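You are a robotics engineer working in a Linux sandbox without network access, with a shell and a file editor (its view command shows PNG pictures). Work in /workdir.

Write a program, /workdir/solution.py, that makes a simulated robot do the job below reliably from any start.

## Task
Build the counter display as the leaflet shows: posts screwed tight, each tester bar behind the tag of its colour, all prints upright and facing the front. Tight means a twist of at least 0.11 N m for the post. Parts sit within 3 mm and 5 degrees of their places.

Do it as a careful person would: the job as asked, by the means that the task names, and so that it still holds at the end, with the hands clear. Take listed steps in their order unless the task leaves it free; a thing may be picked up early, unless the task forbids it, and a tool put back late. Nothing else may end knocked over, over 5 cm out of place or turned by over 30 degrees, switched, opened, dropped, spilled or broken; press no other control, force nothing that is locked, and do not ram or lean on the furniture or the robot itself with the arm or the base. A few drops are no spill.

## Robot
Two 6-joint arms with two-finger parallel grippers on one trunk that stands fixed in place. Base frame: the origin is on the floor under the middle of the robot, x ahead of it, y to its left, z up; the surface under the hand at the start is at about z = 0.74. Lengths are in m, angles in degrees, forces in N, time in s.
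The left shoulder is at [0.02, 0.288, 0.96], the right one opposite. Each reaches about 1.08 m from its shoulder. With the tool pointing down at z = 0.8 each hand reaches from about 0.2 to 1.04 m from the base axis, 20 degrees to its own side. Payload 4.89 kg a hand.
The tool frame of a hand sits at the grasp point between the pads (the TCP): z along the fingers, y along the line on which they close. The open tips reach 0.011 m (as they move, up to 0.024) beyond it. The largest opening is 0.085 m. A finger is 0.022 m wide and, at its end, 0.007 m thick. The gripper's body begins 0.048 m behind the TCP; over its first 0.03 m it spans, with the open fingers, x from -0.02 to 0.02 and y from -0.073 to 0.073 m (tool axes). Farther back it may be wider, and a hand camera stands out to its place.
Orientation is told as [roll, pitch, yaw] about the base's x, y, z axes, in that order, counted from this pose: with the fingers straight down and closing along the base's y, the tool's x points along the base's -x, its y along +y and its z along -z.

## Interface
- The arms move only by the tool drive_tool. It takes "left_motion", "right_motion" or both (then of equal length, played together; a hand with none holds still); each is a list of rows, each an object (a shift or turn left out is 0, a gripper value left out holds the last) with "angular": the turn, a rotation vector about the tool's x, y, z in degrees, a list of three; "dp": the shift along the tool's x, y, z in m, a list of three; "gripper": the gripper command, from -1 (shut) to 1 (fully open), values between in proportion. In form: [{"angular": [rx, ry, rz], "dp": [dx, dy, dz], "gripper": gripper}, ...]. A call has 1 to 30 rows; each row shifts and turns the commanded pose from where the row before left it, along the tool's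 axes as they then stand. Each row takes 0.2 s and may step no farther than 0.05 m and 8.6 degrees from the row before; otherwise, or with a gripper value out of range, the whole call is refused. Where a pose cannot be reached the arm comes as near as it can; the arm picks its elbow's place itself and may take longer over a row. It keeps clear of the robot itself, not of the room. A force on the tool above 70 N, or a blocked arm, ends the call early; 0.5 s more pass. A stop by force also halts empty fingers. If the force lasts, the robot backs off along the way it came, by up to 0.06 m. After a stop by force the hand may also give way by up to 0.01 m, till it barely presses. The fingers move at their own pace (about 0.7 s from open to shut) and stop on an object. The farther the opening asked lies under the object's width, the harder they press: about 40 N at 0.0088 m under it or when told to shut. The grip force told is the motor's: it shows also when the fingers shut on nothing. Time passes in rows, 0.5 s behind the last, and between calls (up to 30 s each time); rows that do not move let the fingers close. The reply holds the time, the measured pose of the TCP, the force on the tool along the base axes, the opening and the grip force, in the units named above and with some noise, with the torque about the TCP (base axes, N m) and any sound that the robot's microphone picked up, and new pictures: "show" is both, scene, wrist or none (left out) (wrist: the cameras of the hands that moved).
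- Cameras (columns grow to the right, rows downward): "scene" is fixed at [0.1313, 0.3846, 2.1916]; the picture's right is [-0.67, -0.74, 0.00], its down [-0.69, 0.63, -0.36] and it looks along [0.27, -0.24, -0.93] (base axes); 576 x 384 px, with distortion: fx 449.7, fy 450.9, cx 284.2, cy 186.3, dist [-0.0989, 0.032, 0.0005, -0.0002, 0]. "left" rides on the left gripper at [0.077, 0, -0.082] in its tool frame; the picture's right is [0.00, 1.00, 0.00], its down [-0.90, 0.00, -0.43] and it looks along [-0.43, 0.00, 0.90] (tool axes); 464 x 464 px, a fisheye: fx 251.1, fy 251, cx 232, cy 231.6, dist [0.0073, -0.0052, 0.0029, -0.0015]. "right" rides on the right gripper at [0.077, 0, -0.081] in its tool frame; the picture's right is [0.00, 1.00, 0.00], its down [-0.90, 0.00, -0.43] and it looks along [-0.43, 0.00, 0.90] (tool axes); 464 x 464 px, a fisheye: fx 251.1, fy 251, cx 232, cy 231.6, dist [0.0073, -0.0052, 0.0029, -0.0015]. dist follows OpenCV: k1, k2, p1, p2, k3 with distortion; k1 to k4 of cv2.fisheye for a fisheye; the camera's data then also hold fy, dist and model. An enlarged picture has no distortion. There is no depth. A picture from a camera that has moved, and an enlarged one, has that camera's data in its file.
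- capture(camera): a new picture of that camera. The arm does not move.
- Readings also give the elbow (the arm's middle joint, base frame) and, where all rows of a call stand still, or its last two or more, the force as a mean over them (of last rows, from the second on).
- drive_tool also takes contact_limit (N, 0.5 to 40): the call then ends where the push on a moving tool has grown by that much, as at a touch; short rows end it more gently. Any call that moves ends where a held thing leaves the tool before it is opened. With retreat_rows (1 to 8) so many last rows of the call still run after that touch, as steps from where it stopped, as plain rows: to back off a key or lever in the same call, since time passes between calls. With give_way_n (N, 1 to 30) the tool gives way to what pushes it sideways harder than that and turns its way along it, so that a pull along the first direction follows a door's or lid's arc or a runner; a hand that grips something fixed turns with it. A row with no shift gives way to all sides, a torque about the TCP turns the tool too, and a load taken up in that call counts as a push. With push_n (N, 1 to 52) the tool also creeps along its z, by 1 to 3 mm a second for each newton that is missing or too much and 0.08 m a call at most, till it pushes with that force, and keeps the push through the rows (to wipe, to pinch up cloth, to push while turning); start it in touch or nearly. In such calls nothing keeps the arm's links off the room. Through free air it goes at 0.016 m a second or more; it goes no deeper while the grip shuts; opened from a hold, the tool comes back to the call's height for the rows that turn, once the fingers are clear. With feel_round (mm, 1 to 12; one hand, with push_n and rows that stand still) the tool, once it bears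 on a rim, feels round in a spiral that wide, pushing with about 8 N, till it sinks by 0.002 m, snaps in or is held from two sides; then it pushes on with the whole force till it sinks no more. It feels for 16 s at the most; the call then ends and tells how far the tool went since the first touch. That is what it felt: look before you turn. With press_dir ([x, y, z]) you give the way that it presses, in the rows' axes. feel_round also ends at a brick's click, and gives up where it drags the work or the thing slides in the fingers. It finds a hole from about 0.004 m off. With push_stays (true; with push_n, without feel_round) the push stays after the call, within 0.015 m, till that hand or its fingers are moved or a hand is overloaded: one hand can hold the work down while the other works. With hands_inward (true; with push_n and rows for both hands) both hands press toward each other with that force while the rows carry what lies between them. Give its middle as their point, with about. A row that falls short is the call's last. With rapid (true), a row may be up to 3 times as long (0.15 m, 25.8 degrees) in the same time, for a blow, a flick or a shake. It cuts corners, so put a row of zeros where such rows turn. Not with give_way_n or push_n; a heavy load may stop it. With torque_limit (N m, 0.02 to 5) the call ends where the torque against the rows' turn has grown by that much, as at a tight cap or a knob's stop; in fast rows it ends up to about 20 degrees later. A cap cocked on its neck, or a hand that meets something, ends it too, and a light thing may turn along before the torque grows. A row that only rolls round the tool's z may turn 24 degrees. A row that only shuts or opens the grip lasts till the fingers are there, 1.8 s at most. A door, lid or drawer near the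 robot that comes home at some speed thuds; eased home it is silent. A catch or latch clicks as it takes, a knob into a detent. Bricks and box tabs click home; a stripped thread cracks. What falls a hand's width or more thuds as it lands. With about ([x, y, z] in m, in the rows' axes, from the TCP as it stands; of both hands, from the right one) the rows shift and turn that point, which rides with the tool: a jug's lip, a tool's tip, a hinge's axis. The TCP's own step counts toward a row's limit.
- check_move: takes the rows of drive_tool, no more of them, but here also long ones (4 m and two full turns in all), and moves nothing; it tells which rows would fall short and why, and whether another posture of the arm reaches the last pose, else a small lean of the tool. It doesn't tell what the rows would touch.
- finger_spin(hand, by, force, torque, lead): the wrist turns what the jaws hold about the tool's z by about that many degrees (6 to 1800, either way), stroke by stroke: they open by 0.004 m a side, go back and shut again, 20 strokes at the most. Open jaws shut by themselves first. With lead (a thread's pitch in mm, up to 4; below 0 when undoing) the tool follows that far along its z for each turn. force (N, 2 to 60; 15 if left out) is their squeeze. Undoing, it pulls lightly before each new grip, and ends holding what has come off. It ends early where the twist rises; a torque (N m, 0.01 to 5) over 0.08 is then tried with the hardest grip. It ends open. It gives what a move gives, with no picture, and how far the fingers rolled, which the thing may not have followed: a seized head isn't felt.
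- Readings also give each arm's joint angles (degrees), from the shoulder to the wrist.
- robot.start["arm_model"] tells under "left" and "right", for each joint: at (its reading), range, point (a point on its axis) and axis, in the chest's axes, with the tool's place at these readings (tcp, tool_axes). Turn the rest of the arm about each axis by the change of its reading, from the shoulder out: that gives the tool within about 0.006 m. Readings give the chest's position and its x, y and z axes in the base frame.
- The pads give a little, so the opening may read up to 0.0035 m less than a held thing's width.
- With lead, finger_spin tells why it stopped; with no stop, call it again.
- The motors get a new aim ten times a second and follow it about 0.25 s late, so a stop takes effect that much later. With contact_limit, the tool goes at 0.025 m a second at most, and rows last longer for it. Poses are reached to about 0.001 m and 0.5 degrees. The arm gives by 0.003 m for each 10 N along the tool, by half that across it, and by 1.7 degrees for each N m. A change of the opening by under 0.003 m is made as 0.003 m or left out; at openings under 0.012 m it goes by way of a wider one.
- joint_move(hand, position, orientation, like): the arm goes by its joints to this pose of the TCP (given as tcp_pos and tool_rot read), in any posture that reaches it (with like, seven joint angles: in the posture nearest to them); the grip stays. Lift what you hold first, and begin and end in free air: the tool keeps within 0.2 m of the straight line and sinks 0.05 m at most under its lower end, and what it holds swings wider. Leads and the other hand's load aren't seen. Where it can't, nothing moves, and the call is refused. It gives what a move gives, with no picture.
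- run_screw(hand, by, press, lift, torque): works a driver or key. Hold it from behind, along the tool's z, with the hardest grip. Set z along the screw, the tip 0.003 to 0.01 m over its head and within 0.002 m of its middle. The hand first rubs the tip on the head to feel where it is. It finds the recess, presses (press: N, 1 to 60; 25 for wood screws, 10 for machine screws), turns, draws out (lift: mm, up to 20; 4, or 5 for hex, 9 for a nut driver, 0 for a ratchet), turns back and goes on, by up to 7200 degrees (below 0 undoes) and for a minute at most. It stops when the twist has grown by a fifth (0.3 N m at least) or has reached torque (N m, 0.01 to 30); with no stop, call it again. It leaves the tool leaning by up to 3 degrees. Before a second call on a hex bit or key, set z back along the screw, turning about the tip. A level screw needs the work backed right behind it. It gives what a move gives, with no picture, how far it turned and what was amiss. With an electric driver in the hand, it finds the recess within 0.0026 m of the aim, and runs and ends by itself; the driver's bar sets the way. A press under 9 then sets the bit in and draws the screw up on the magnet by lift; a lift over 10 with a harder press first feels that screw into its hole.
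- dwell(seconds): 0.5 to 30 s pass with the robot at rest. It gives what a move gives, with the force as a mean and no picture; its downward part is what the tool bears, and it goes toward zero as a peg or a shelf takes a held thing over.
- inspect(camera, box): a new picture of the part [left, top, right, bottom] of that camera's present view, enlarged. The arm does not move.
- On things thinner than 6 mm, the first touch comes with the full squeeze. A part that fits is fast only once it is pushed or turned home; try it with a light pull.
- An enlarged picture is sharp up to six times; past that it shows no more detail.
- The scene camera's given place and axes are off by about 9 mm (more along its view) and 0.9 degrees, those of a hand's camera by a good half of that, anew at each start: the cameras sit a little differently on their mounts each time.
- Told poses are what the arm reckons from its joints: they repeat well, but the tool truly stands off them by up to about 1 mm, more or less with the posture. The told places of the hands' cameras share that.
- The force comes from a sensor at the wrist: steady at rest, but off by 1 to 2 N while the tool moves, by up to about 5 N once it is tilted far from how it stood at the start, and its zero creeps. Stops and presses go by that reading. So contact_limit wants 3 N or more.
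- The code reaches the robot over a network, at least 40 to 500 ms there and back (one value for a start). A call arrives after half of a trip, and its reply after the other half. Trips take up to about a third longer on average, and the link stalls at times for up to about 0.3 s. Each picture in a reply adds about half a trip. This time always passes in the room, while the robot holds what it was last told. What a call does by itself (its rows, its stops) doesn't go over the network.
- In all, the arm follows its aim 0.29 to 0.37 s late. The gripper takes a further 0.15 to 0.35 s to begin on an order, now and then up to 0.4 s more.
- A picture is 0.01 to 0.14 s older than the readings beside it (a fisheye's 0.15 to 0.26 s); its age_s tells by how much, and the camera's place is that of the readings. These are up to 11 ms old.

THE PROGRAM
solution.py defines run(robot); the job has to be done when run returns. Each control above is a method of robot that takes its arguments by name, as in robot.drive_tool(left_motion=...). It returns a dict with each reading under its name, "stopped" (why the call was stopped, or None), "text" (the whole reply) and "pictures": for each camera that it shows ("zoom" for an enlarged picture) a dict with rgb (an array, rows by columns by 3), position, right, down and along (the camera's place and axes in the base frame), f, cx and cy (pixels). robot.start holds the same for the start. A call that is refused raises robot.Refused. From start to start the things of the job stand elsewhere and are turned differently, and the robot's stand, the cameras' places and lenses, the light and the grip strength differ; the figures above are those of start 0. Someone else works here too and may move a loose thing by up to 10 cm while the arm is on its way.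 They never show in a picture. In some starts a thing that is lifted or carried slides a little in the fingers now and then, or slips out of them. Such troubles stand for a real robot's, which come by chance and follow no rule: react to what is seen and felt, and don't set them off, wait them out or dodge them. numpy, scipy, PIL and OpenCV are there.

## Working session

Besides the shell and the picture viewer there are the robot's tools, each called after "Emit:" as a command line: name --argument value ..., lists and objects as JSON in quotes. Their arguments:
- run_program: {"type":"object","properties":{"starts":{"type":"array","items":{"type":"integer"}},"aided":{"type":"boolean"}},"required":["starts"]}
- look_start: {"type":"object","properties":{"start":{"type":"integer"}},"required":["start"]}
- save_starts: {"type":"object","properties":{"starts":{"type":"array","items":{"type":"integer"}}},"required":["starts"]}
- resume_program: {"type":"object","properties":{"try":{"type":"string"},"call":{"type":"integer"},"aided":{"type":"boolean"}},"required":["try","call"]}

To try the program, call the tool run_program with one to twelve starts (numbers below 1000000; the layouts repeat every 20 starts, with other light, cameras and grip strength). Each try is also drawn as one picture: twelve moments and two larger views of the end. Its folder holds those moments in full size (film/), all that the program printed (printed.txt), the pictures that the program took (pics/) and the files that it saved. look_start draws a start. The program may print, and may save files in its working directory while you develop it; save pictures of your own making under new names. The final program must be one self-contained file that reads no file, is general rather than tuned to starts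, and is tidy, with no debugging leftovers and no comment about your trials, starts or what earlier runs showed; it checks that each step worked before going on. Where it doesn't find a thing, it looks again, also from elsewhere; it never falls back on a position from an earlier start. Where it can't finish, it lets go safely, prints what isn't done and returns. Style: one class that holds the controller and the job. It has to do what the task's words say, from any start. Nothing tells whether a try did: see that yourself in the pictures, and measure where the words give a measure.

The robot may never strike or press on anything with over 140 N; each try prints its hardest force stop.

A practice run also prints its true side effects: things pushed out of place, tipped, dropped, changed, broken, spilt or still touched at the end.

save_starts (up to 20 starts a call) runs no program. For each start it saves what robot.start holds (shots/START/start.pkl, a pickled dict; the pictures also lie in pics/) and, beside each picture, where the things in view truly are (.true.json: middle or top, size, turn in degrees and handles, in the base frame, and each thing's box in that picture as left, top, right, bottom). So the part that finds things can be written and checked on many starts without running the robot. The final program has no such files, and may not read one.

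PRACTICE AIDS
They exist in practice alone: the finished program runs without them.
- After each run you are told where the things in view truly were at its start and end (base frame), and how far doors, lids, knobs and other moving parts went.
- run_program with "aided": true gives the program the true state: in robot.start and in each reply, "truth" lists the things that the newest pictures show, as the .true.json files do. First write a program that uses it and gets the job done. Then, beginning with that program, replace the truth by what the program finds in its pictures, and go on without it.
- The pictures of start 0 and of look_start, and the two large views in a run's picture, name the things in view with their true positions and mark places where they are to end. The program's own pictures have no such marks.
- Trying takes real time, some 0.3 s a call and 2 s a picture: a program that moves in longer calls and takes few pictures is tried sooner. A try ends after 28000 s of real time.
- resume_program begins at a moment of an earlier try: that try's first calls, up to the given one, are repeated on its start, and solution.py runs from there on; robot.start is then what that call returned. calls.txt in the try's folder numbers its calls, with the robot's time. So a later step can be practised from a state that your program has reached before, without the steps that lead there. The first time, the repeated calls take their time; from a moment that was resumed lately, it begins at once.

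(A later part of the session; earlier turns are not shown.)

```bash
cd /workdir; cat src/a_head.py
```

```text
"""Builds the counter display: cheeks, posts, shelves, tags, tester bars and header.

Parts are found by fitting their shapes to the hand cameras' pictures. A pose is a 4 x 4
matrix in the robot's base frame. A part's own frame has its origin under its middle, x to
the back of the finished display, y to the left and z up. Shapes are given in millimetres.
"""
import itertools
from types import SimpleNamespace as Record

import cv2
import numpy as np
from scipy import ndimage
from scipy.spatial.transform import Rotation

MM = 0.001
DEG = np.pi / 180
X, Y, Z = np.eye(3)
SIDE = {"left": 1, "right": -1}
OTHER = {"left": "right", "right": "left"}
DOWN = np.diag([-1.0, 1.0, -1.0, 1.0])
LENS = np.array([0.077, 0.0, -0.082])
HUB = {"left": np.array([0.06, 0.42, 0.96]), "right": np.array([0.06, -0.42, 0.96])}
PARKING = {"left": (0.38, 0.36, 1.1), "right": (0.38, -0.45, 1.1)}

# A colour is a stretch in (log red/green, log blue/green), a slack round it and a range of
# log brightness, all counted from the table's wood.
COLOURS = {
    "teal": ((-0.38, 0.21), (-1.3, 0.17), 0.08, -2.0, 0.1),
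    "white": ((-0.11, 0.19), (-0.14, 0.25), 0.05, -0.15, 1.0),
    "wood": ((0.06, -0.12), (0.35, -0.5), 0.08, -1.8, -0.25),
    "mint": ((-0.5, 0.18), (-1.1, 0.2), 0.09, -0.9, 0.3),
    "rose": ((0.1, 0.3), (0.3, 0.38), 0.07, -1.1, 0.2),
    "oat": ((-0.05, 0.04), (-0.03, -0.04), 0.05, -0.7, 0.3),
    "charcoal": ((-0.13, 0.24), (-0.18, 0.33), 0.05, -2.5, -0.55),
}

# blocks: x, y and z range, rounding, colour.  rods: x, y, z range, radius, colour.
# pockets: x and y range, z.  holes: x, y, z, radius.  marks: x, y and z range, colour.
# pillow: x, y, z and rounding along one long edge of a pack, from its middle to its fin.
# prints: x of a face, then y and z of the corners of a line that is printed on it.
SHAPES = {
    "base": dict(
        blocks=[(-104, 104, -155, 155, 0, 18, 0, "teal")],
        rods=[(82, y, 18, 31, 4, None) for y in (110, -110)],
        pockets=[(-88.5, 44.5, y - 5.5, y + 5.5, 18) for y in (136, -136)]),
    "cheek": dict(
        blocks=[(4, 65.7, -5, 5, 0, 88, 0.6, "wood"), (-65.7, 4, -5, 5, 0, 28, 0.6, "wood")],
        rods=[(36, 0, 88, 101, 3.5, None), (-36.7, 0, 28, 41, 3.5, None)]),
    "post": dict(rods=[(0, 0, 0, 190, 11, "wood"), (0, 0, 190, 205, 3.5, None)]),
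    "shelf": dict(
        blocks=[(-28, 28, -146, 146, 0, 18, 0, "white")],
        pockets=[(-0.4, 22.2, y - 59.4, y + 59.4, 18) for y in (64, -64)]
        + [(-23.5, -16.7, y - 23.5, y + 23.5, 18) for y in (64, -64)],
        holes=[(0, y, 18, 3.9) for y in (136, -136)],
        marks=[(-29, -27, -146, 146, 0, 18, None)]),
    "tag": dict(blocks=[(-3, 3, -23, 23, 0, 27, 0.6, "own")], marks=[(-4, 4, -24, 24, 0, 14, None)]),
    "bar": dict(
        blocks=[(-10.5, 10.5, -41, 41, 0, 61, 8, None), (-0.4, 0.4, -57.3, 57.3, 0, 61, 0, None)],
        pillow=[(10, 0, 60.5, 5.6), (10, 35.6, 58.8, 3.9), (9.7, 41.4, 57.4, 5), (8, 47.1, 58.7, 1.4),
                (3.9, 50, 58.6, 1.3), (1.5, 52.3, 59, 0)],
        prints=[(-10.5, -6, 54, -40, 54, -40, 42, -8.5, 42, -8.5, 34.8, 5.5, 34.8, 5.7, 50, -5, 50),
                (-10.5, 28.5, 45, 28.5, 35, 18.5, 35, 18.5, 45), (-10.5, 40, 18.3, -40, 18.3)],
        marks=[(-11, 11, -40, 40, 55, 62, "own"), (-11, -10, -40, 40, 29, 32, "own"), (-11, -10, 7, 17, 29, 50, "own"),
               (10, 11, -40, 40, 36, 39, "own"), (10, 11, -40, 40, 48, 50, "own"), (-11, 11, -40, 40, -1, 1, "own"),
               (-1, 1, -58, 58, -1, 60, None)]),
    "header": dict(
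        blocks=[(-13, 13, -124, 124, 0, 12, 0, "teal"), (-3, 3, -95, 95, 12, 91, 0, "teal")],
        holes=[(0, y, 12, 4.7) for y in (110, -110)],
        marks=[(-2.9, 4, -96, 96, 13, 92, "white")]),
}

# The leaflet's order: kind, colour, index of the part that carries it (0 is the base), place on that.
LEAFLET = [
    ("cheek", None, 0, (-22, 136, 6)), ("cheek", None, 0, (-22, -136, 6)),
    ("post", None, 0, (82, 110, 18)), ("post", None, 0, (82, -110, 18)),
    ("shelf", None, 0, (-58.4, 0, 34)), ("shelf", None, 0, (14.3, 0, 94)),
    ("tag", "mint", 5, (-20.1, 64, 7)), ("tag", "rose", 5, (-20.1, -64, 7)),
    ("tag", "charcoal", 6, (-20.1, 64, 7)), ("tag", "oat", 6, (-20.1, -64, 7)),
    ("bar", "mint", 5, (10.9, 64, 6)), ("bar", "rose", 5, (10.9, -64, 6)),
    ("bar", "charcoal", 6, (10.9, 64, 6)), ("bar", "oat", 6, (10.9, -64, 6)),
    ("header", None, 0, (82, 0, 208)),
]
THREAD = 6 * MM
TWIST = 0.17
PECKS = (5, 9, 16)

# How deep a part goes into its seat, from what depth on it may be pushed, and its play in x and y.
FITS = {"cheek": (12, 5, 0.6, 0.6), "post": (7, 2, 0.8, 0.8), "shelf": (14, 2, 1.2, 1.2),
        "tag": (11, 2, 0.4, 0.5), "bar": (12, 2, 0.8, 1.8), "header": (15, 2, 1.8, 1.8)}

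# Ways to take a part: cost, closing axis, width, points for the pads to cover.
GRASPS = {
    "cheek": [(0, Y, 10, [(22, 0, 72)]), (1, X, 62, [(35, 0, 55)]), (3, Y, 10, [(-52, 0, 14), (52, 0, 14)]),
              (3, Z, 28, [(-12, 0, 14), (-56, 0, 14)])],
    "post": [(0, Y, 22, [(0, 0, 162)]), (1, Y, 22, [(0, 0, 100)]), (4, Y, 22, [(0, 0, 30)])],
    "shelf": [(0, X, 56, [(0, 0, 11)]), (1, X, 56, [(0, 45, 11), (0, -45, 11)]), (1, Z, 18, [(20, 0, 9), (-20, 0, 9)])],
    "tag": [(0, X, 6, [(0, 0, 22.5)]), (1, Y, 46, [(0, 0, 12)]), (2, Y, 46, [(0, 0, z) for z in (4, 17, 22)]),
            (2, X, 6, [(0, 0, 4.5), (0, 18, 13.5), (0, -18, 13.5)]), (3, Z, 27, [(0, y, 13.5) for y in (0, 16, -16)])]
    + [(5, np.cos(a) * Y + np.sin(a) * Z, 46 * np.cos(a) + 27 * abs(np.sin(a)), [(0, 0, 13.5)])
       for a in np.array([15, -15, 30, -30, 45, -45]) * DEG],
    "bar": [(0, X, 21, [(0, 0, 52)]), (1, Z, 61, [(0, 28, 30.5), (0, -28, 30.5)]),
            (2, X, 21, [(0, 0, 9), (0, 32, 30.5), (0, -32, 30.5)]), (2, Z, 61, [(0, 0, 30.5)])],
    "header": [(0, X, 6, [(0, 0, 70)]), (1, X, 6, [(0, 55, 70), (0, -55, 70)]), (1, Z, 12, [(9, 0, 6), (-9, 0, 6)]),
               (1, X, 26, [(0, 0, 4)]), (4, X, 6, [(0, 82, 60), (0, -82, 60)])],
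}

# Faces that tell which way round a part is: x, the least share of the print that stands out,
# then y and z ranges of print and of plain ground.
PRINTS = {
    "tag": [(-3, 0.3, [(-7, 7, 15.5, 22)], [(-21.5, -20, 14, 24), (20, 21.5, 14, 24), (-18, 18, 24.5, 25)])],
    "bar": [(-10.5, 0.72, [(19, 28, 36, 48), (-6, 4, 36, 48)], [(8, 15, 34, 46), (31, 37, 33, 43), (-39, -31, 32, 39)]),
            (10.5, 0.68, [(-12, 14, 15, 30)], [(-14, 14, 35, 39), (-21, -17, 15, 30), (20, 23, 15, 30)])],
}

# The piece of rack, or the peg, that keeps a part upright.
RACKS = {"cheek": (-50, 50, -11, 11, -3, 12), "post": (-4, 4, -4, 4, -3, 12),
         "tag": (-28, 28, -15, 15, -3, 8), "bar": (-28, 28, -35, 35, -3, 12)}

# How a part that doesn't stand upright may lie, as turns in degrees.
LYING = {"base": [], "cheek": [90 * X, -90 * X], "post": [90 * X], "shelf": [90 * Y, -90 * Y, 180 * Y],
         "tag": [90 * Y, -90 * Y], "bar": [90 * Y, -90 * Y], "header": [97 * Y, -97 * Y]}

# How far a part that has been knocked may lean in its rack or on a neighbour.
LEANING = {"cheek": 9 * X, "tag": 12 * Y, "bar": 14 * Y}

# Stretches of the table round the base (x and y range) and the parts that are sought there first.
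ZONES = [((-250, 150, 160, 560), ("shelf", "cheek")), ((0, 350, -500, -100), ("header",)),
         ((-230, 100, -500, -170), ("post", "bar", "tag")), ((-330, -110, -220, 220), ()), ((110, 330, -200, 160), ())]

# Spaces round the base that the hands keep out of: the wall, the leaflet and the shop's stock.
KEEP_OUT = [(-900, 900, 620, 900, 0, 1500), (165, 600, 80, 620, 0, 280), (-300, 600, -900, -520, 0, 90)]

# Scores of a fit: worth a closer look, enough to follow a known part, to accept a find, beyond doubt.
MAYBE, SEEN, FOUND, SURE = 0.23, 0.33, 0.44, 0.55
STANDOFF = 0.07
CELL = 0.004


#DEV{
class Spy:
    def __init__(self, robot):
        self.inner, self.truth = robot, {}

    def __getattr__(self, name):
        call = getattr(self.inner, name)
        if name not in ("capture", "inspect"):
            return call

        def wrapped(**k):
            reply = call(**k)
            self.truth = reply.get("truth") or (self.truth if name == "inspect" else [])
            return reply
        return wrapped


#DEV}
def frame(shift=(0, 0, 0), turn=(0, 0, 0)):
    """The pose, or stack of poses, with this position and rotation vector."""
    shift, turn = np.broadcast_arrays(np.asarray(shift, float), np.asarray(turn, float))
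    pose = np.tile(np.eye(4), shift.shape[:-1] + (1, 1))
    rotation = Rotation.from_rotvec(turn.reshape(-1, 3).copy()).as_matrix()
    pose[..., :3, :3] = rotation.reshape(shift.shape + (3,))
    pose[..., :3, 3] = shift
    return pose


def from_axes(x, y, z, origin=(0, 0, 0)):
    pose = np.eye(4)
    pose[:3] = np.column_stack([x, y, z, origin])
    return pose


def inverse(pose):
    return np.linalg.inv(pose)


def carry(pose, points):
    """Points (..., n, 3) moved by poses (..., 4, 4)."""
    return (pose[..., :3, :3] @ points.swapaxes(-1, -2) + pose[..., :3, 3:]).swapaxes(-1, -2)


def dot(a, b):
    return np.einsum("...i,...i", a, b)


def norm(vectors):
    return np.sqrt(dot(vectors, vectors))


def unit(vectors):
    return vectors / (norm(vectors)[..., None] + 1e-12)


def difference(start, end):
    """The shift and the turn, in base axes, that lead from one pose to another."""
    turn = Rotation.from_matrix(end[:3, :3] @ start[:3, :3].T).as_rotvec()
    return end[:3, 3] - start[:3, 3], turn


def between(start, end, shares):
    """Poses at these shares of the straight way from one pose to another."""
    shift, turn = difference(start, end)
    shares = np.asarray(shares, float)[..., None]
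    poses = frame(turn=shares * turn) @ start
    poses[..., :3, 3] = start[:3, 3] + shares * shift
    return poses


def tilt(pose):
    """The angle between a pose's z and the vertical, either way up."""
    return np.arctan2(norm(pose[:2, 2]), abs(pose[2, 2]))


def square(middle, reach):
    """The x and y range round a point."""
    return np.repeat(middle[:2], 2) + np.array([-1, 1, -1, 1]) * reach


def ring(count):
    """So many level directions all round."""
    angles = np.arange(count)[:, None] * 2 * np.pi / count
    return np.cos(angles) * X + np.sin(angles) * Y


def best_of(poses, count, measure):
    """So many of the poses with the highest measure, the best first."""
    values = [measure(poses[i:i + 4000]) for i in range(0, len(poses), 4000)]
    return poses[np.argsort(-np.concatenate([[], *values]))[:count]]


def boxes_of(ranges, scale=MM):
    """Boxes (pose of the middle, half sizes) for rows of x, y and z ranges."""
    ranges = np.array(ranges, float).reshape(-1, 3, 2) * scale
    return frame(ranges.mean(2)), np.abs(ranges[..., 1] - ranges[..., 0]) / 2


def joined(groups):
    return tuple(np.concatenate(column) for column in zip(*groups))


def box_gaps(poses, half, others, other_half):
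    """Least gap between each of the boxes (..., n) and any of the other boxes (m)."""
    flat = poses.reshape(-1, 4, 4)
    half = np.broadcast_to(half, poses.shape[:-2] + (3,)).reshape(-1, 3)
    back = inverse(others)
    middles = carry(back, flat[:, :3, 3])
    rough = np.linalg.norm(np.maximum(np.abs(middles) - other_half[:, None], 0), axis=2)
    j, i = np.nonzero(rough - np.linalg.norm(half, axis=1) < 0.03)
    own = np.swapaxes(back[j, :3, :3] @ flat[i, :3, :3], 1, 2)
    crossed = np.cross(np.eye(3)[:, None], own[:, None]).reshape(-1, 9, 3) + 1e-7 * Z
    axes = np.concatenate([np.broadcast_to(np.eye(3), own.shape), own, unit(crossed)], 1)
    apart = (np.abs(axes @ middles[j, i][..., None]) - np.abs(axes) @ other_half[j][..., None]
             - np.abs(axes @ np.swapaxes(own, 1, 2)) @ half[i][..., None])
    gaps = np.full(len(flat), 0.03)
    np.minimum.at(gaps, i, apart[..., 0].max(1, initial=-1))
    return gaps.reshape(poses.shape[:-2])


def ray_box(origins, rays, pose, half):
    """How far the rays run till they meet the box; infinite where they miss it."""
    start = (origins - pose[:3, 3]) @ pose[:3, :3]
    rays = rays @ pose[:3, :3] + 1e-12
    low, high = (-half - start) / rays, (half - start) / rays
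    enter, leave = np.minimum(low, high).max(-1), np.maximum(low, high).min(-1)
    return np.where((enter < leave) & (leave > 0), enter, np.inf)


def fingertip(width):
    """How far the fingertips reach beyond the TCP at this opening."""
    return np.sqrt(0.0575 ** 2 - (width / 2 - 0.0055) ** 2) - 0.033


def gripper_boxes(width):
    """The gripper in its tool frame; the last box is its camera."""
    pad, tip = width / 2 / MM, fingertip(width) / MM
    knuckle, wide = pad + 31, 62 + 0.28 * pad
    finger = [(11, pad, pad + 7.5, tip - 6, tip), (11, pad, pad + 14.5, tip - 43, tip - 6),
              (14, pad + 2, knuckle, tip - 53, tip - 43),
              (15, pad + 2, (knuckle + wide) / 2, tip - 72, tip - 53),
              (19, 10, wide, -78 - 0.4 * pad, tip - 72)]
    return boxes_of([(-x, x, s * a, s * b, c, d) for x, a, b, c, d in finger for s in (1, -1)]
                    + [(-20, 20, -38, 38, -100, -48), (-36, 36, -36, 36, -200, -95),
                       (-58, -30, -18, 18, -125, -84), (66, 100, -20, 20, -118, -80)])


def make_shape(blocks=(), rods=(), pockets=(), holes=(), pillow=(), prints=(), marks=()):
    """Samples of a shape's edges and coloured faces, and the boxes that it fills."""
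    edges, skin = [], []
    ranges = [b[:6] for b in blocks] + [(x - r, x + r, y - r, y + r, a, b) for x, y, a, b, r, _ in rods]
    limits = np.array(ranges, float).reshape(-1, 3, 2)
    pitch = max(np.ptp(limits) / 30, 2.5)

    def spaced(start, end, least=5):
        count = max(least, int(np.linalg.norm(end - start) / pitch))
        return start + (np.arange(count)[:, None] + 1) / (count + 1) * (end - start)

    def buried(point, own):
        inside = ((point > limits[..., 0]) & (point < limits[..., 1])).all(1)
        return np.delete(inside, own).any()

    def line(start, end, first, second, radius=0, own=-1):
        for point in spaced(start, end):
            rim = point + radius * unit(first + second)
            if own < 0 or not any(buried(rim + s * (first - second), own) for s in (1, -1)):
                edges.append((point, unit(end - start), first, second, radius, own))

    def paint(point, normal, colour, own):
        for mark in marks:
            if (mark[0:6:2] <= point).all() and (point <= mark[1:6:2]).all():
                colour = mark[6]
        if colour and not buried(point + normal, own):
            skin.append((point, normal, colour))

    for own, (*_, radius, colour) in enumerate(blocks):
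        middle, half = limits[own].mean(1), np.ptp(limits[own], axis=1) / 2
        for (a, b, c), s in itertools.product([(X, Y, Z), (Y, Z, X), (Z, X, Y)], (1, -1)):
            for t in (1, -1) if colour else ():
                corner, run = middle + (s * a + t * b) * (half - radius), c * (half - radius)
                line(corner - run, corner + run, s * a, t * b, radius, own)
            inner = np.maximum(half - radius, half / 2)
            for u, v in itertools.product(spaced(-b * inner, b * inner, 1), spaced(-c * inner, c * inner, 1)):
                paint(middle + s * a * half + u + v, s * a, colour, own)
    for own, (x, y, low, high, radius, colour) in enumerate(rods, len(blocks)):
        foot, head = np.array([x, y, low], float), np.array([x, y, high], float)
        for out in ring(4):
            line(foot, head, out, np.cross(Z, out), radius, own)
        for out in ring(0 if colour else 12):
            edges.append((head + (radius - 0.9) * out - 0.9 * Z, np.cross(Z, out), Z, out, 0.9, own))
        for out in ring(20 if colour else 0):
            edges += [(end + radius * out, np.cross(Z, out), up, out, 0, own) for end, up in ((foot, -Z), (head, Z))]
            for point in spaced(foot, head)[::3]:
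                paint(point + radius * out, out, colour, own)
    for x0, x1, y0, y1, z in pockets:
        corners = np.array([(x0, y0, z), (x1, y0, z), (x1, y1, z), (x0, y1, z)], float)
        for start, end in zip(corners, np.roll(corners, -1, 0)):
            line(start, end, Z, np.cross(Z, unit(end - start)))
    for sx, sy, sz in itertools.product((1, -1), repeat=3) if pillow else ():
        middle = limits[0].mean(1)
        knots = (np.array(pillow)[:, :3] - middle) * (sx, sy, sz) + middle
        for start, end, (*_, radius) in zip(knots, knots[1:], pillow):
            along = unit(end - start)
            out, up = unit(np.cross(along, Z)) * sx * sy, unit(np.cross(X, along)) * sy * sz
            edges += [(point - radius * (out + up), along, up, out, radius, int(radius < 2))
                      for point in spaced(start, end, 3)]
            if start[1] and sz > 0:
                edges += [(point - 2 * out, Z, before, out, 2, 1)
                          for point in spaced(start * (1, 1, 0) + 6 * Z, start - 6 * Z)[::2]]
            before = out
        fin = middle + sy * limits[1, 1, 1] * Y
        edges += [(fin + (sx + 2) * sz * z * Z, Z, unit(X + 0.1 * sy * Y), unit(0.1 * sy * Y - X), 0, 1) for z in (6, 9)]
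    for x, *course in prints:
        corners, legible = np.array([(x, y, z) for y, z in zip(course[::2], course[1::2])]), unit(np.sign(x) * X - 0.4 * Z)
        for start, end in zip(corners, corners[1:]):
            edges += [(point, unit(end - start), legible, legible, 0, -1) for point in spaced(start, end, 2)]
    for x, y, z, radius in holes:
        edges += [((x, y, z) + radius * out, np.cross(Z, out), Z, -out, 0, -1) for out in ring(8)]

    return packed(edges, skin, limits)


def packed(edges, skin, limits):
    """A shape in metres, its samples shuffled so that any first few stand for the whole."""
    order = np.random.default_rng(0).permutation
    point, along, first, second, radius, owner = map(np.float32, zip(*[edges[i] for i in order(len(edges))]))
    spot, facing, colour = map(np.array, zip(*[skin[i] for i in order(len(skin))[:120]]))
    corners = np.array(list(itertools.chain(*[itertools.product(*limit) for limit in limits]))) * MM
    return Record(point=point * MM, along=along, first=first, second=second, radius=radius * MM, owner=owner,
                  spot=np.float32(spot * MM), facing=np.float32(facing), colour=colour, boxes=boxes_of(limits), corners=corners,
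                  middle=(corners.min(0) + corners.max(0)) / 2, size=np.linalg.norm(np.ptp(corners, axis=0)),
                  edges=edges, skin=skin, limits=limits)


def assemble(pieces):
    """One shape out of several, each with its shift, without the samples that lie under another piece."""
    edges, skin, limits = [], [], []
    for shape, shift in pieces:
        edges += [(point + shift, *rest, own + len(limits) * (own >= 0)) for point, *rest, own in shape.edges]
        skin += [(point + shift, *rest) for point, *rest in shape.skin]
        limits += list(shape.limits + np.array(shift)[:, None])
    low, high = np.array(limits).transpose(2, 0, 1)

    def covered(point):
        return ((low[:, :2] < point[:2]).all(1) & (point[:2] < high[:, :2]).all(1) & (point[2] < low[:, 2] + 13)).any()

    return packed([edge for edge in edges if not covered(edge[0] + (edge[4] + 1) * (edge[2] + edge[3]))],
                  [spot for spot in skin if spot[1][2] > 0 and not covered(spot[0] + Z)], np.array(limits))


def make_grasps(shape, ways):
    """Tool poses in the part's frame, from all sides and to several depths, with their widths and costs."""
    grasps = []
    for cost, axis, width, anchors in ways:
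        alongs = frame(turn=np.arange(0, 360, 15)[:, None] * DEG * axis)[:, :3, :3] @ (Y if axis[0] else X)
        poses, half = gripper_boxes((width + 3) * MM)
        for anchor, along, past, closing in itertools.product(anchors, alongs, (8, 4.5, 1.5, 0), (axis, -axis)):
            origin = np.multiply(anchor, MM) + (past * MM - fingertip(width * MM)) * along
            tool = from_axes(np.cross(closing, along), closing, along, origin)
            if box_gaps(tool @ poses, half, *shape.boxes).min() > MM:
                grasps.append(Record(tool=tool, width=width * MM, cost=cost + (8 - past) * 0.12))
    return grasps


def project(view, points, camera=None):
    """Pixels of points, and the points' distances from the camera."""
    back = inverse(view.camera if camera is None else camera).astype(points.dtype)
    x, y, z = np.moveaxis(carry(back, points), -1, 0)
    across = np.sqrt(x * x + y * y) + 1e-9
    if view.lens is None:
        scale = 1 / np.maximum(z, 1e-3)
    else:
        angle = np.arctan2(across, z)
        scale = angle * np.polyval(view.lens, angle * angle) / across
    return np.moveaxis([x * scale, y * scale], 0, -1) * view.focal + view.centre, np.sqrt(across * across + z * z)


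def outline(shape, poses, eye, count=None):
    """Where the shape's edges lie as seen from the eye, which show, and which are its silhouette."""
    point, first, second, radius = (a[:count] for a in (shape.point, shape.first, shape.second, shape.radius))
    eyes = np.einsum("...ji,...j->...i", poses[..., :3, :3], np.float32(eye) - poses[..., :3, 3])
    a = eyes @ first.T - (point * first).sum(1) - radius / 2
    b = eyes @ second.T - (point * second).sum(1) - radius / 2
    rim = (a > 0) != (b > 0)
    out = np.where(rim, np.abs(b), 1)[..., None, :] * first.T + np.where(rim, np.abs(a), 1)[..., None, :] * second.T
    out, turns = unit(out.swapaxes(-1, -2)), poses * np.float32([1, 1, 1, 0])
    along, out, shows = carry(turns, shape.along[:count]), carry(turns, out), rim | ((a > 0) & (radius < 1.5 * MM))
    return carry(poses, point) + radius[:, None] * out, along, out, shows, rim
```

```bash
cd /workdir; cat src/b_motion.py src/c_vision.py
```

```text
class DisplayBuilder:
    """Looks, plans and drives both arms to build the display. A failed step raises RuntimeError."""

    def __init__(self, robot):
        self.robot = robot
        self.robot = Spy(robot)  #DEV
        self.state = robot.start
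        self.random = np.random.default_rng(0)
        self.shapes = {kind: make_shape(**spec) for kind, spec in SHAPES.items()}
        self.grasps = {kind: make_grasps(self.shapes[kind], ways) for kind, ways in GRASPS.items()}
        self.skew = {hand: np.eye(4) for hand in SIDE}
        self.mount = {hand: np.eye(4) for hand in SIDE}
        self.aim = {hand: self.tool(hand) for hand in SIDE}
        self.held = {hand: None for hand in SIDE}
        self.table = 0.74
        self.base = self.thing("base")
        self.things = [self.base] + [self.thing(kind, colour) for kind, colour, _, _ in LEAFLET]
        self.built = self.thing("base")
        self.built.members = [self.base]
        for part, (_, _, carrier, place) in zip(self.things[1:], LEAFLET):
            part.carrier, part.seat = self.things[carrier], frame(np.multiply(place, MM))
        self.room = [boxes_of([(-1, 0.15, -1, 1, 0, 2)], 1)]
        self.unseen, self.racks = [], []
        self.wall, self.shaken = 0.6, False
        self.wood, self.first_view = {}, {}
        for hand in SIDE:
            self.view_of(hand, robot.start["pictures"][hand])

    def thing(self, kind, colour=None):
        return Record(kind=kind, colour=colour, name=f"{colour} {kind}" if colour else kind,
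                      shape=self.shapes[kind], pose=None, hold=None, grasp=None, hand=None, carrier=None, seat=None,
                      placed=False, lost=True, askew=False, before=None, odds=np.zeros(4), drags=0, tried=[], doubts=[],
                      members=[])

    # ------------------------------------------------------------------ driving

    def tool(self, hand):
        """The tool's pose as read, brought in line with the place of its camera in the last picture."""
        turn = Rotation.from_euler("xyz", self.state[hand + "_tool_rot"], degrees=True).as_rotvec()
        return frame(self.state[hand + "_tcp_pos"], turn) @ DOWN @ self.skew[hand]

    def width(self, hand):
        return self.state[hand + "_grip_width"]

    def offset(self, hand, pose):
        """How far the tool is from this pose, a degree counting as 2.5 mm."""
        shift, turn = map(np.linalg.norm, difference(self.tool(hand), pose))
        return max(shift, 2.5 * MM * turn / DEG)

    def drive(self, hand, *poses, step=0.04, **limits):
        """Moves the tool straight through these poses; tells whether it got there."""
        stations = [self.aim[hand]]
        for pose in poses:
            shift, turn = map(np.linalg.norm, difference(stations[-1], pose))
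            count = int(max(shift / step, turn / (7 * DEG))) + 1
            stations.extend(between(stations[-1], pose, np.arange(1, count + 1) / count))
        steps = inverse(np.array(stations[:-1])) @ np.array(stations[1:])
        turns = Rotation.from_matrix(steps[:, :3, :3]).as_rotvec(degrees=True)
        rows = [{"dp": s[:3, 3].tolist(), "angular": t.tolist()} for s, t in zip(steps, turns)]
        rows += [] if limits else [{"dp": [0, 0, 0]}] * 2
        for first in range(0, len(rows), 30):
            self.state = self.robot.drive_tool(**{hand + "_motion": rows[first:first + 30]}, **limits)
            if self.state["stopped"]:
                break
        arrived = not self.state["stopped"] and self.offset(hand, poses[-1]) < 0.01
        if not arrived and not (limits and "changed by as much" in (self.state["stopped"] or "")): self.log("  !stop", hand, (self.state["stopped"] or "")[:60], *[v.round(3) for v in difference(self.tool(hand), poses[-1])], self.state[hand + "_tcp_pos"], self.state[hand + "_tool_rot"])  #DEV
        reached = poses[-1] if arrived else min(stations, key=lambda pose: self.offset(hand, pose))
        self.aim[hand] = between(reached, self.tool(hand), 0.3 if self.offset(hand, reached) < 0.003 else 1)
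        self.check_hold(hand)
        return arrived

    def grip(self, hand, width):
        command = float(np.clip(width / 0.0425 - 1, -1, 1))
        self.state = self.robot.drive_tool(**{hand + "_motion": [{"gripper": command}]})

    def holder(self, part):
        return next((hand for hand in SIDE if self.held[hand] is part), None)

    def firm(self, hand, grasp):
        """Whether the jaws press on something as wide as this grasp."""
        return abs(self.width(hand) - grasp.width) < 0.0035 and self.state[hand + "_finger_force"] > 5

    def check_hold(self, hand):
        """Keeps track of the part in this hand, and raises if it has left the fingers."""
        part = self.held[hand]
        if part:
            part.pose = self.tool(hand) @ part.hold
            if not self.firm(hand, part.grasp):
                self.grip(hand, 0)
            if self.width(hand) < 0.003:
                self.held[hand], part.lost = None, True
                self.shaken |= np.linalg.norm((self.middle(part) - self.base.pose[:3, 3])[:2]) < 0.22
                raise RuntimeError(f"the {part.name} has left the fingers")

    # ------------------------------------------------------------------ planning

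    def arm(self, hand, tools):
        """For tool poses: which the arm reaches, its last joint's angle, and its three wrist housings."""
        side, hub, along = SIDE[hand], HUB[hand], tools[:, :3, 2]
        wrist = tools[:, :3, 3] - 0.242 * along
        offset = wrist - hub
        span = np.hypot(offset[:, 0], offset[:, 1])
        heading = np.arctan2(offset[:, 1], offset[:, 0]) + side * np.arcsin(0.1333 / np.maximum(span, 0.14))
        lateral = np.stack([-np.sin(heading), np.cos(heading), 0 * heading], 1)
        link = np.cross(along, lateral)
        middle = wrist - 0.1 * unit(link)
        outer = middle + side * 0.1333 * lateral
        roll = np.arctan2((link * tools[:, :3, 1]).sum(1), -(link * tools[:, :3, 0]).sum(1))
        reach = np.linalg.norm(outer - hub, axis=1)
        good = ((reach > 0.25) & (reach < 0.805) & (span > 0.25) & (np.abs(roll) < 165 * DEG)
                & (np.linalg.norm(link, axis=1) > 0.45) & (unit(link)[:, 2] > -0.6) & (along[:, 2] < 0.1)
                & (outer[:, 1] + np.abs(lateral) @ (0.06, 0.055, 0) + 0.01 < self.wall))
        return good, roll, np.stack([wrist, middle, outer], 1)

    def placed_boxes(self, things):
        return [(t.pose @ t.shape.boxes[0], t.shape.boxes[1]) for t in things if not t.lost]

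    def obstacles(self, *ignored):
        """Boxes of the room and of all things that are neither in a hand nor named here."""
        skipped = [id(t) for t in (*ignored, *self.held.values())]
        table = boxes_of([(0, 2, -2, 2, 0, self.table)], 1)
        things = self.placed_boxes([t for t in self.things if id(t) not in skipped])
        return joined([table] + self.room + self.racks + self.unseen + things)

    def clearance(self, hand, tools, width, obstacles, load=None):
        """Least gap of the hand, its wrist and its load to the obstacles; -1 where out of reach."""
        good, _, housings = self.arm(hand, tools)
        poses, half = joined([gripper_boxes(width)] + ([load] if load else []))
        gaps = np.full(len(tools), -1.0)
        gaps[good] = np.minimum(box_gaps(tools[good, None] @ poses, half, *obstacles).min(1),
                                box_gaps(frame(housings[good]), np.full(3, 0.045), *obstacles).min(1))
        return gaps

    def other_arm(self, hand, parked=False):
        """Boxes of the other hand and of its wrist, where they are or where they will be parked."""
        other = frame(PARKING[OTHER[hand]]) @ DOWN if parked else self.tool(OTHER[hand])
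        poses, half = gripper_boxes(self.width(OTHER[hand]))
        return [(other @ poses, half), (frame(self.arm(OTHER[hand], other[None])[2][0]), np.full((3, 3), 0.06))]

    def surroundings(self, hand):
        """All obstacles to this hand, the other arm and what that holds included."""
        part = None if self.held[hand] else self.held[OTHER[hand]]
        return joined([self.obstacles()] + self.other_arm(hand) + self.placed_boxes([part] if part else []))

    def route(self, hand, start, goal, width, obstacles, load=None):
        """Waypoints that rise, cross well clear of the obstacles and come down on the goal, or None."""
        obstacles = joined([obstacles, boxes_of([(0, 2, -2, 2, 0, self.table + 0.02)], 1)])
        nudges = np.linspace(0, 1, 300)[:, None] * self.random.normal(size=(2, 300, 3))
        start, end = (nearby[self.arm(hand, nearby)[0].argmax()]
                      for nearby in np.array([[start], [goal]]) @ frame(0.01 * nudges[0], 3 * DEG * nudges[1]))

        def withdrawn(pose, way, margin):
            farthest = max(0.01, 1.22 - pose[2, 3]) if way[2] == 1 else 0.15
            poses = frame(np.arange(0, farthest, 0.03)[:, None] * way) @ pose
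            gaps = self.clearance(hand, poses, width, obstacles, load)
            free = np.logical_and.accumulate(gaps[1:] > min(gaps[0], 0) - MM)
            return list(poses[np.append(True, free) & (gaps > margin)])

        def crossing(a, b, bulge, twist=0 * Z):
            rolls = self.arm(hand, np.array([a, b]))[1]
            a, b = np.array([a, b]) @ frame(turn=-rolls[:, None] * Z)
            shift, turn = map(norm, difference(a, b))
            count = (shift + norm(bulge)) / 0.02 + (turn + np.ptp(rolls) + 2 * norm(twist)) / (5 * DEG)
            shares = np.linspace(0, 1, int(count) + 2)[:, None]
            poses = between(a, b, shares[:, 0]) @ frame(turn=(rolls[0] + shares * (rolls[1] - rolls[0])) * Z)
            return frame(np.sin(np.pi * shares) * bulge) @ poses @ frame(turn=np.sin(np.pi * shares) * twist)

        def length(way):
            a, b, bulge = way[:3]
            return a[2, 3] + b[2, 3] + norm(a[:3, 3] - b[:3, 3]) + 1.5 * norm(bulge)

        def plain(margin):
            bulges = [up * Z - near * X for up in (0, 0.06, 0.12) for near in (0, 0.1, 0.2)]
            return itertools.product(withdrawn(start, Z, margin), withdrawn(end, Z, margin), bulges)

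        def swerving(margin):
            ends = [withdrawn(pose, Z, margin) + withdrawn(pose, -pose[:3, 2], margin) for pose in (start, end)]
            swerves = [self.random.normal(0, spread, (120, 3)) for spread in (0.08, 0.3)]
            return zip(*[self.random.choice(poses, 120) for poses in ends], *swerves) if all(ends) else []

        for ways, margin in itertools.product((plain, swerving), (0.025, 0.015, 0.006)):
            for way in sorted(ways(margin), key=length)[:300]:
                poses = crossing(*way)
                if all(self.clearance(hand, some, width, obstacles, load).min() > margin for some in (poses[::5], poses)):
                    if ways is swerving: self.log("  !swerve", hand, margin)  #DEV
                    return [poses[0], *poses[:-1:3], poses[-1], poses[-1], goal]
        return None

    def load(self, part, hold):
        return hold @ part.shape.boxes[0], part.shape.boxes[1]

    def move_clear(self, hand, distance, ways, margin):
        """Shifts the hand and its load in the direction that best keeps this margin, by choice the first."""
        part = self.held[hand]
        poses = frame(np.linspace(0, distance, 5)[1:, None, None] * ways) @ self.aim[hand]
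        gaps = self.clearance(hand, poses.reshape(-1, 4, 4), self.width(hand), self.surroundings(hand),
                              part and self.load(part, part.hold))
        worth = np.minimum(gaps, margin).reshape(4, -1).mean(0) + 0.005 * ways @ ways[0]
        self.drive(hand, poses[-1, worth.argmax()], step=0.005, contact_limit=25)

    def travel(self, hand, *goals):
        """Takes the hand, with what it holds, round all known obstacles to the first of these poses with a free way."""
        part = self.held[hand]
        for cramped in range(3):
            if cramped:
                self.log("  !cramped", hand)  #DEV
                self.move_clear(hand, 0.06, unit(np.vstack([Z, Z + ring(8), ring(8), ring(8) - Z])), 0.03)
            for goal in goals:
                way = self.route(hand, self.tool(hand), goal, self.width(hand), self.surroundings(hand),
                                 part and self.load(part, part.hold))
                if way:
                    if self.drive(hand, *way):
                        return
                    raise RuntimeError(f"the {hand} hand was stopped on its way")
        raise RuntimeError(f"no free way for the {hand} hand")

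    def park(self, hand):
        """Takes the hand out of the other's way; one that holds something stays over the table."""
        spots = np.array([PARKING[hand]])
        if self.held[hand]:
            spots = spots * (0, 1, 1) + [(self.base.pose[0, 3] + x, 0, z) for x in (-0.05, 0.08) for z in (0, 0.08)]
        if np.linalg.norm(self.tool(hand)[:3, 3] - spots, axis=1).min() > 0.02:
            self.travel(hand, *frame(spots) @ DOWN)

    # ------------------------------------------------------------------ seeing

    def view_of(self, hand, picture):
        """A picture with its camera, its colours and the distances to its edges by direction."""
        rgb = picture["rgb"].astype(np.float32)
        view = Record(hand=hand, tool=self.tool(hand), width=self.width(hand), rgb=cv2.GaussianBlur(rgb, (0, 0), 0.7),
                      told=from_axes(*(picture[key] for key in ("right", "down", "along", "position"))),
                      focal=np.float32([picture["f"], picture.get("fy", picture["f"])]),
                      centre=np.float32([picture["cx"], picture["cy"]]), limit=np.float32(rgb.shape[1::-1]) - 1,
                      lens=np.float32([*picture["dist"][3::-1], 1]) if picture.get("model") == "fisheye" else None)
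        view.raw = picture  #DEV
        first = self.first_view.setdefault(hand, view)
        view.tool = view.told @ inverse(first.told) @ first.tool
        view.camera = self.camera(view, self.mount[hand])
        skew = inverse(self.tool(hand)) @ view.tool
        self.skew[hand], self.aim[hand] = self.skew[hand] @ skew, self.aim[hand] @ skew
        across = (np.stack(np.meshgrid(*[np.arange(1.5, n, 4) for n in view.limit]), -1) - view.centre) / view.focal
        radius = np.linalg.norm(across, axis=2, keepdims=True)
        view.rays = unit(np.dstack([across, np.ones_like(radius) if view.lens is None else radius / np.tan(radius)]))

        tone = np.log(view.rgb + 25)
        slopes = np.stack([cv2.Sobel(tone, cv2.CV_32F, *order) / 8 for order in ((1, 0), (0, 1))])
        channel = (slopes ** 2).sum(0).argmax(2)
        dx, dy = np.take_along_axis(slopes, channel[None, ..., None], 3)[..., 0]
        view.faint = max(0.012, 2.2 * np.median(np.hypot(dx, dy)))
        edges = cv2.Canny(*(np.int16(d / view.faint * 100) for d in (dx, dy)), 100, 160, L2gradient=True) > 0
        direction = np.arctan2(dy, dx)
        view.edge_distance = np.stack([
            cv2.distanceTransform(np.uint8(~edges | (np.abs(np.sin(direction - k * np.pi / 8)) > 0.35)), cv2.DIST_L2, 3)
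            for k in range(8)])

        red, green, blue = np.log(cv2.GaussianBlur(rgb, (0, 0), 1.2) + 4).transpose(2, 0, 1)
        hues = np.dstack([red - green, blue - green, green])
        if hand not in self.wood:
            below = hues[1::4, 1::4][(view.rays @ view.camera[:3, :3].T)[..., 2] < -0.6]
            bright = below[below[:, 2] > np.median(below[:, 2])]
            warmth = bright[:, 0] - bright[:, 1]
            self.wood[hand] = np.median(bright[warmth > np.percentile(warmth, 65)], axis=0)
        view.hues, view.likeness = hues - self.wood[hand], {}
        return view

    def camera(self, view, mount):
        return view.tool @ mount @ inverse(view.tool) @ view.told

    def photograph(self, hand, points=None):
        """A picture from where the hand is, enlarged on these points if they are given."""
        if points is not None:
            first = self.first_view[hand]
            pixels = project(first, points, self.tool(hand) @ inverse(first.tool) @ self.camera(first, self.mount[hand]))[0]
            low, high = np.clip([pixels.min(0) - 12, pixels.max(0) + 12], 0, first.limit)
            side = max((high - low).max(), 90)
            if side < 260:
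                corner = np.clip((low + high - side) / 2, 0, first.limit - side)
                box = [int(v) for v in (*corner, *(corner + side))]
                return self.view_of(hand, self.robot.inspect(camera=hand, box=box)["pictures"]["zoom"])
        return self.view_of(hand, self.robot.capture(camera=hand)["pictures"][hand])

    def viewpoints(self, hand, points, distance, count, facing=(), views=()):
        """So many pictures of these points from different directions, the first from above or along one of `facing`."""
        self.park(OTHER[hand])
        target = (points.min(0) + points.max(0)) / 2
        leans = np.vstack([0 * Z] + [lean * DEG * ring(8) for lean in (15, 28, 40)])
        poses = (frame(turn=leans)[:, None] @ frame(turn=np.arange(12)[:, None] * 30 * DEG * Z) @ DOWN).reshape(-1, 4, 4)
        poses[:, :3, 3] = target - poses[:, :3, :3] @ (LENS + distance * unit(Z - 0.15 * X))
        poses = poses[(self.clearance(hand, poses, self.width(hand), self.surroundings(hand)) > 0.025)
                      & (np.abs(self.arm(hand, poses)[1]) < 115 * DEG)]

        def turns(pose):
            return Rotation.from_matrix(poses[:, :3, :3] @ pose[:3, :3].T).magnitude()

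        views = list(views)
        while len(views) < count and len(poses):
            cost = (2 * np.linalg.norm(poses[:, :3, 3] - self.tool(hand)[:3, 3], axis=1)
                    + 0.4 * turns(self.tool(hand)) + (3 if views else 8) * (1 + poses[:, 2, 2]))
            if facing:
                cost -= (2 if views else 10) * (poses[:, :3, :3] @ unit(Z - 0.15 * X) @ np.transpose(facing)).max(1)
            if views:
                cost += 9 * np.any([turns(view.tool) < 5 * DEG for view in views], axis=0)
                cost -= np.min([(0.2 + 0.3 * count) * np.minimum(turns(view.tool), 1.3)
                                + 4 * np.minimum(np.linalg.norm(poses[:, :3, 2] - view.tool[:3, 2], axis=1), 0.45)
                                for view in views], axis=0)
            self.travel(hand, *poses[cost.argsort()[:40:5]])
            views.append(self.photograph(hand, points))
        return views
```

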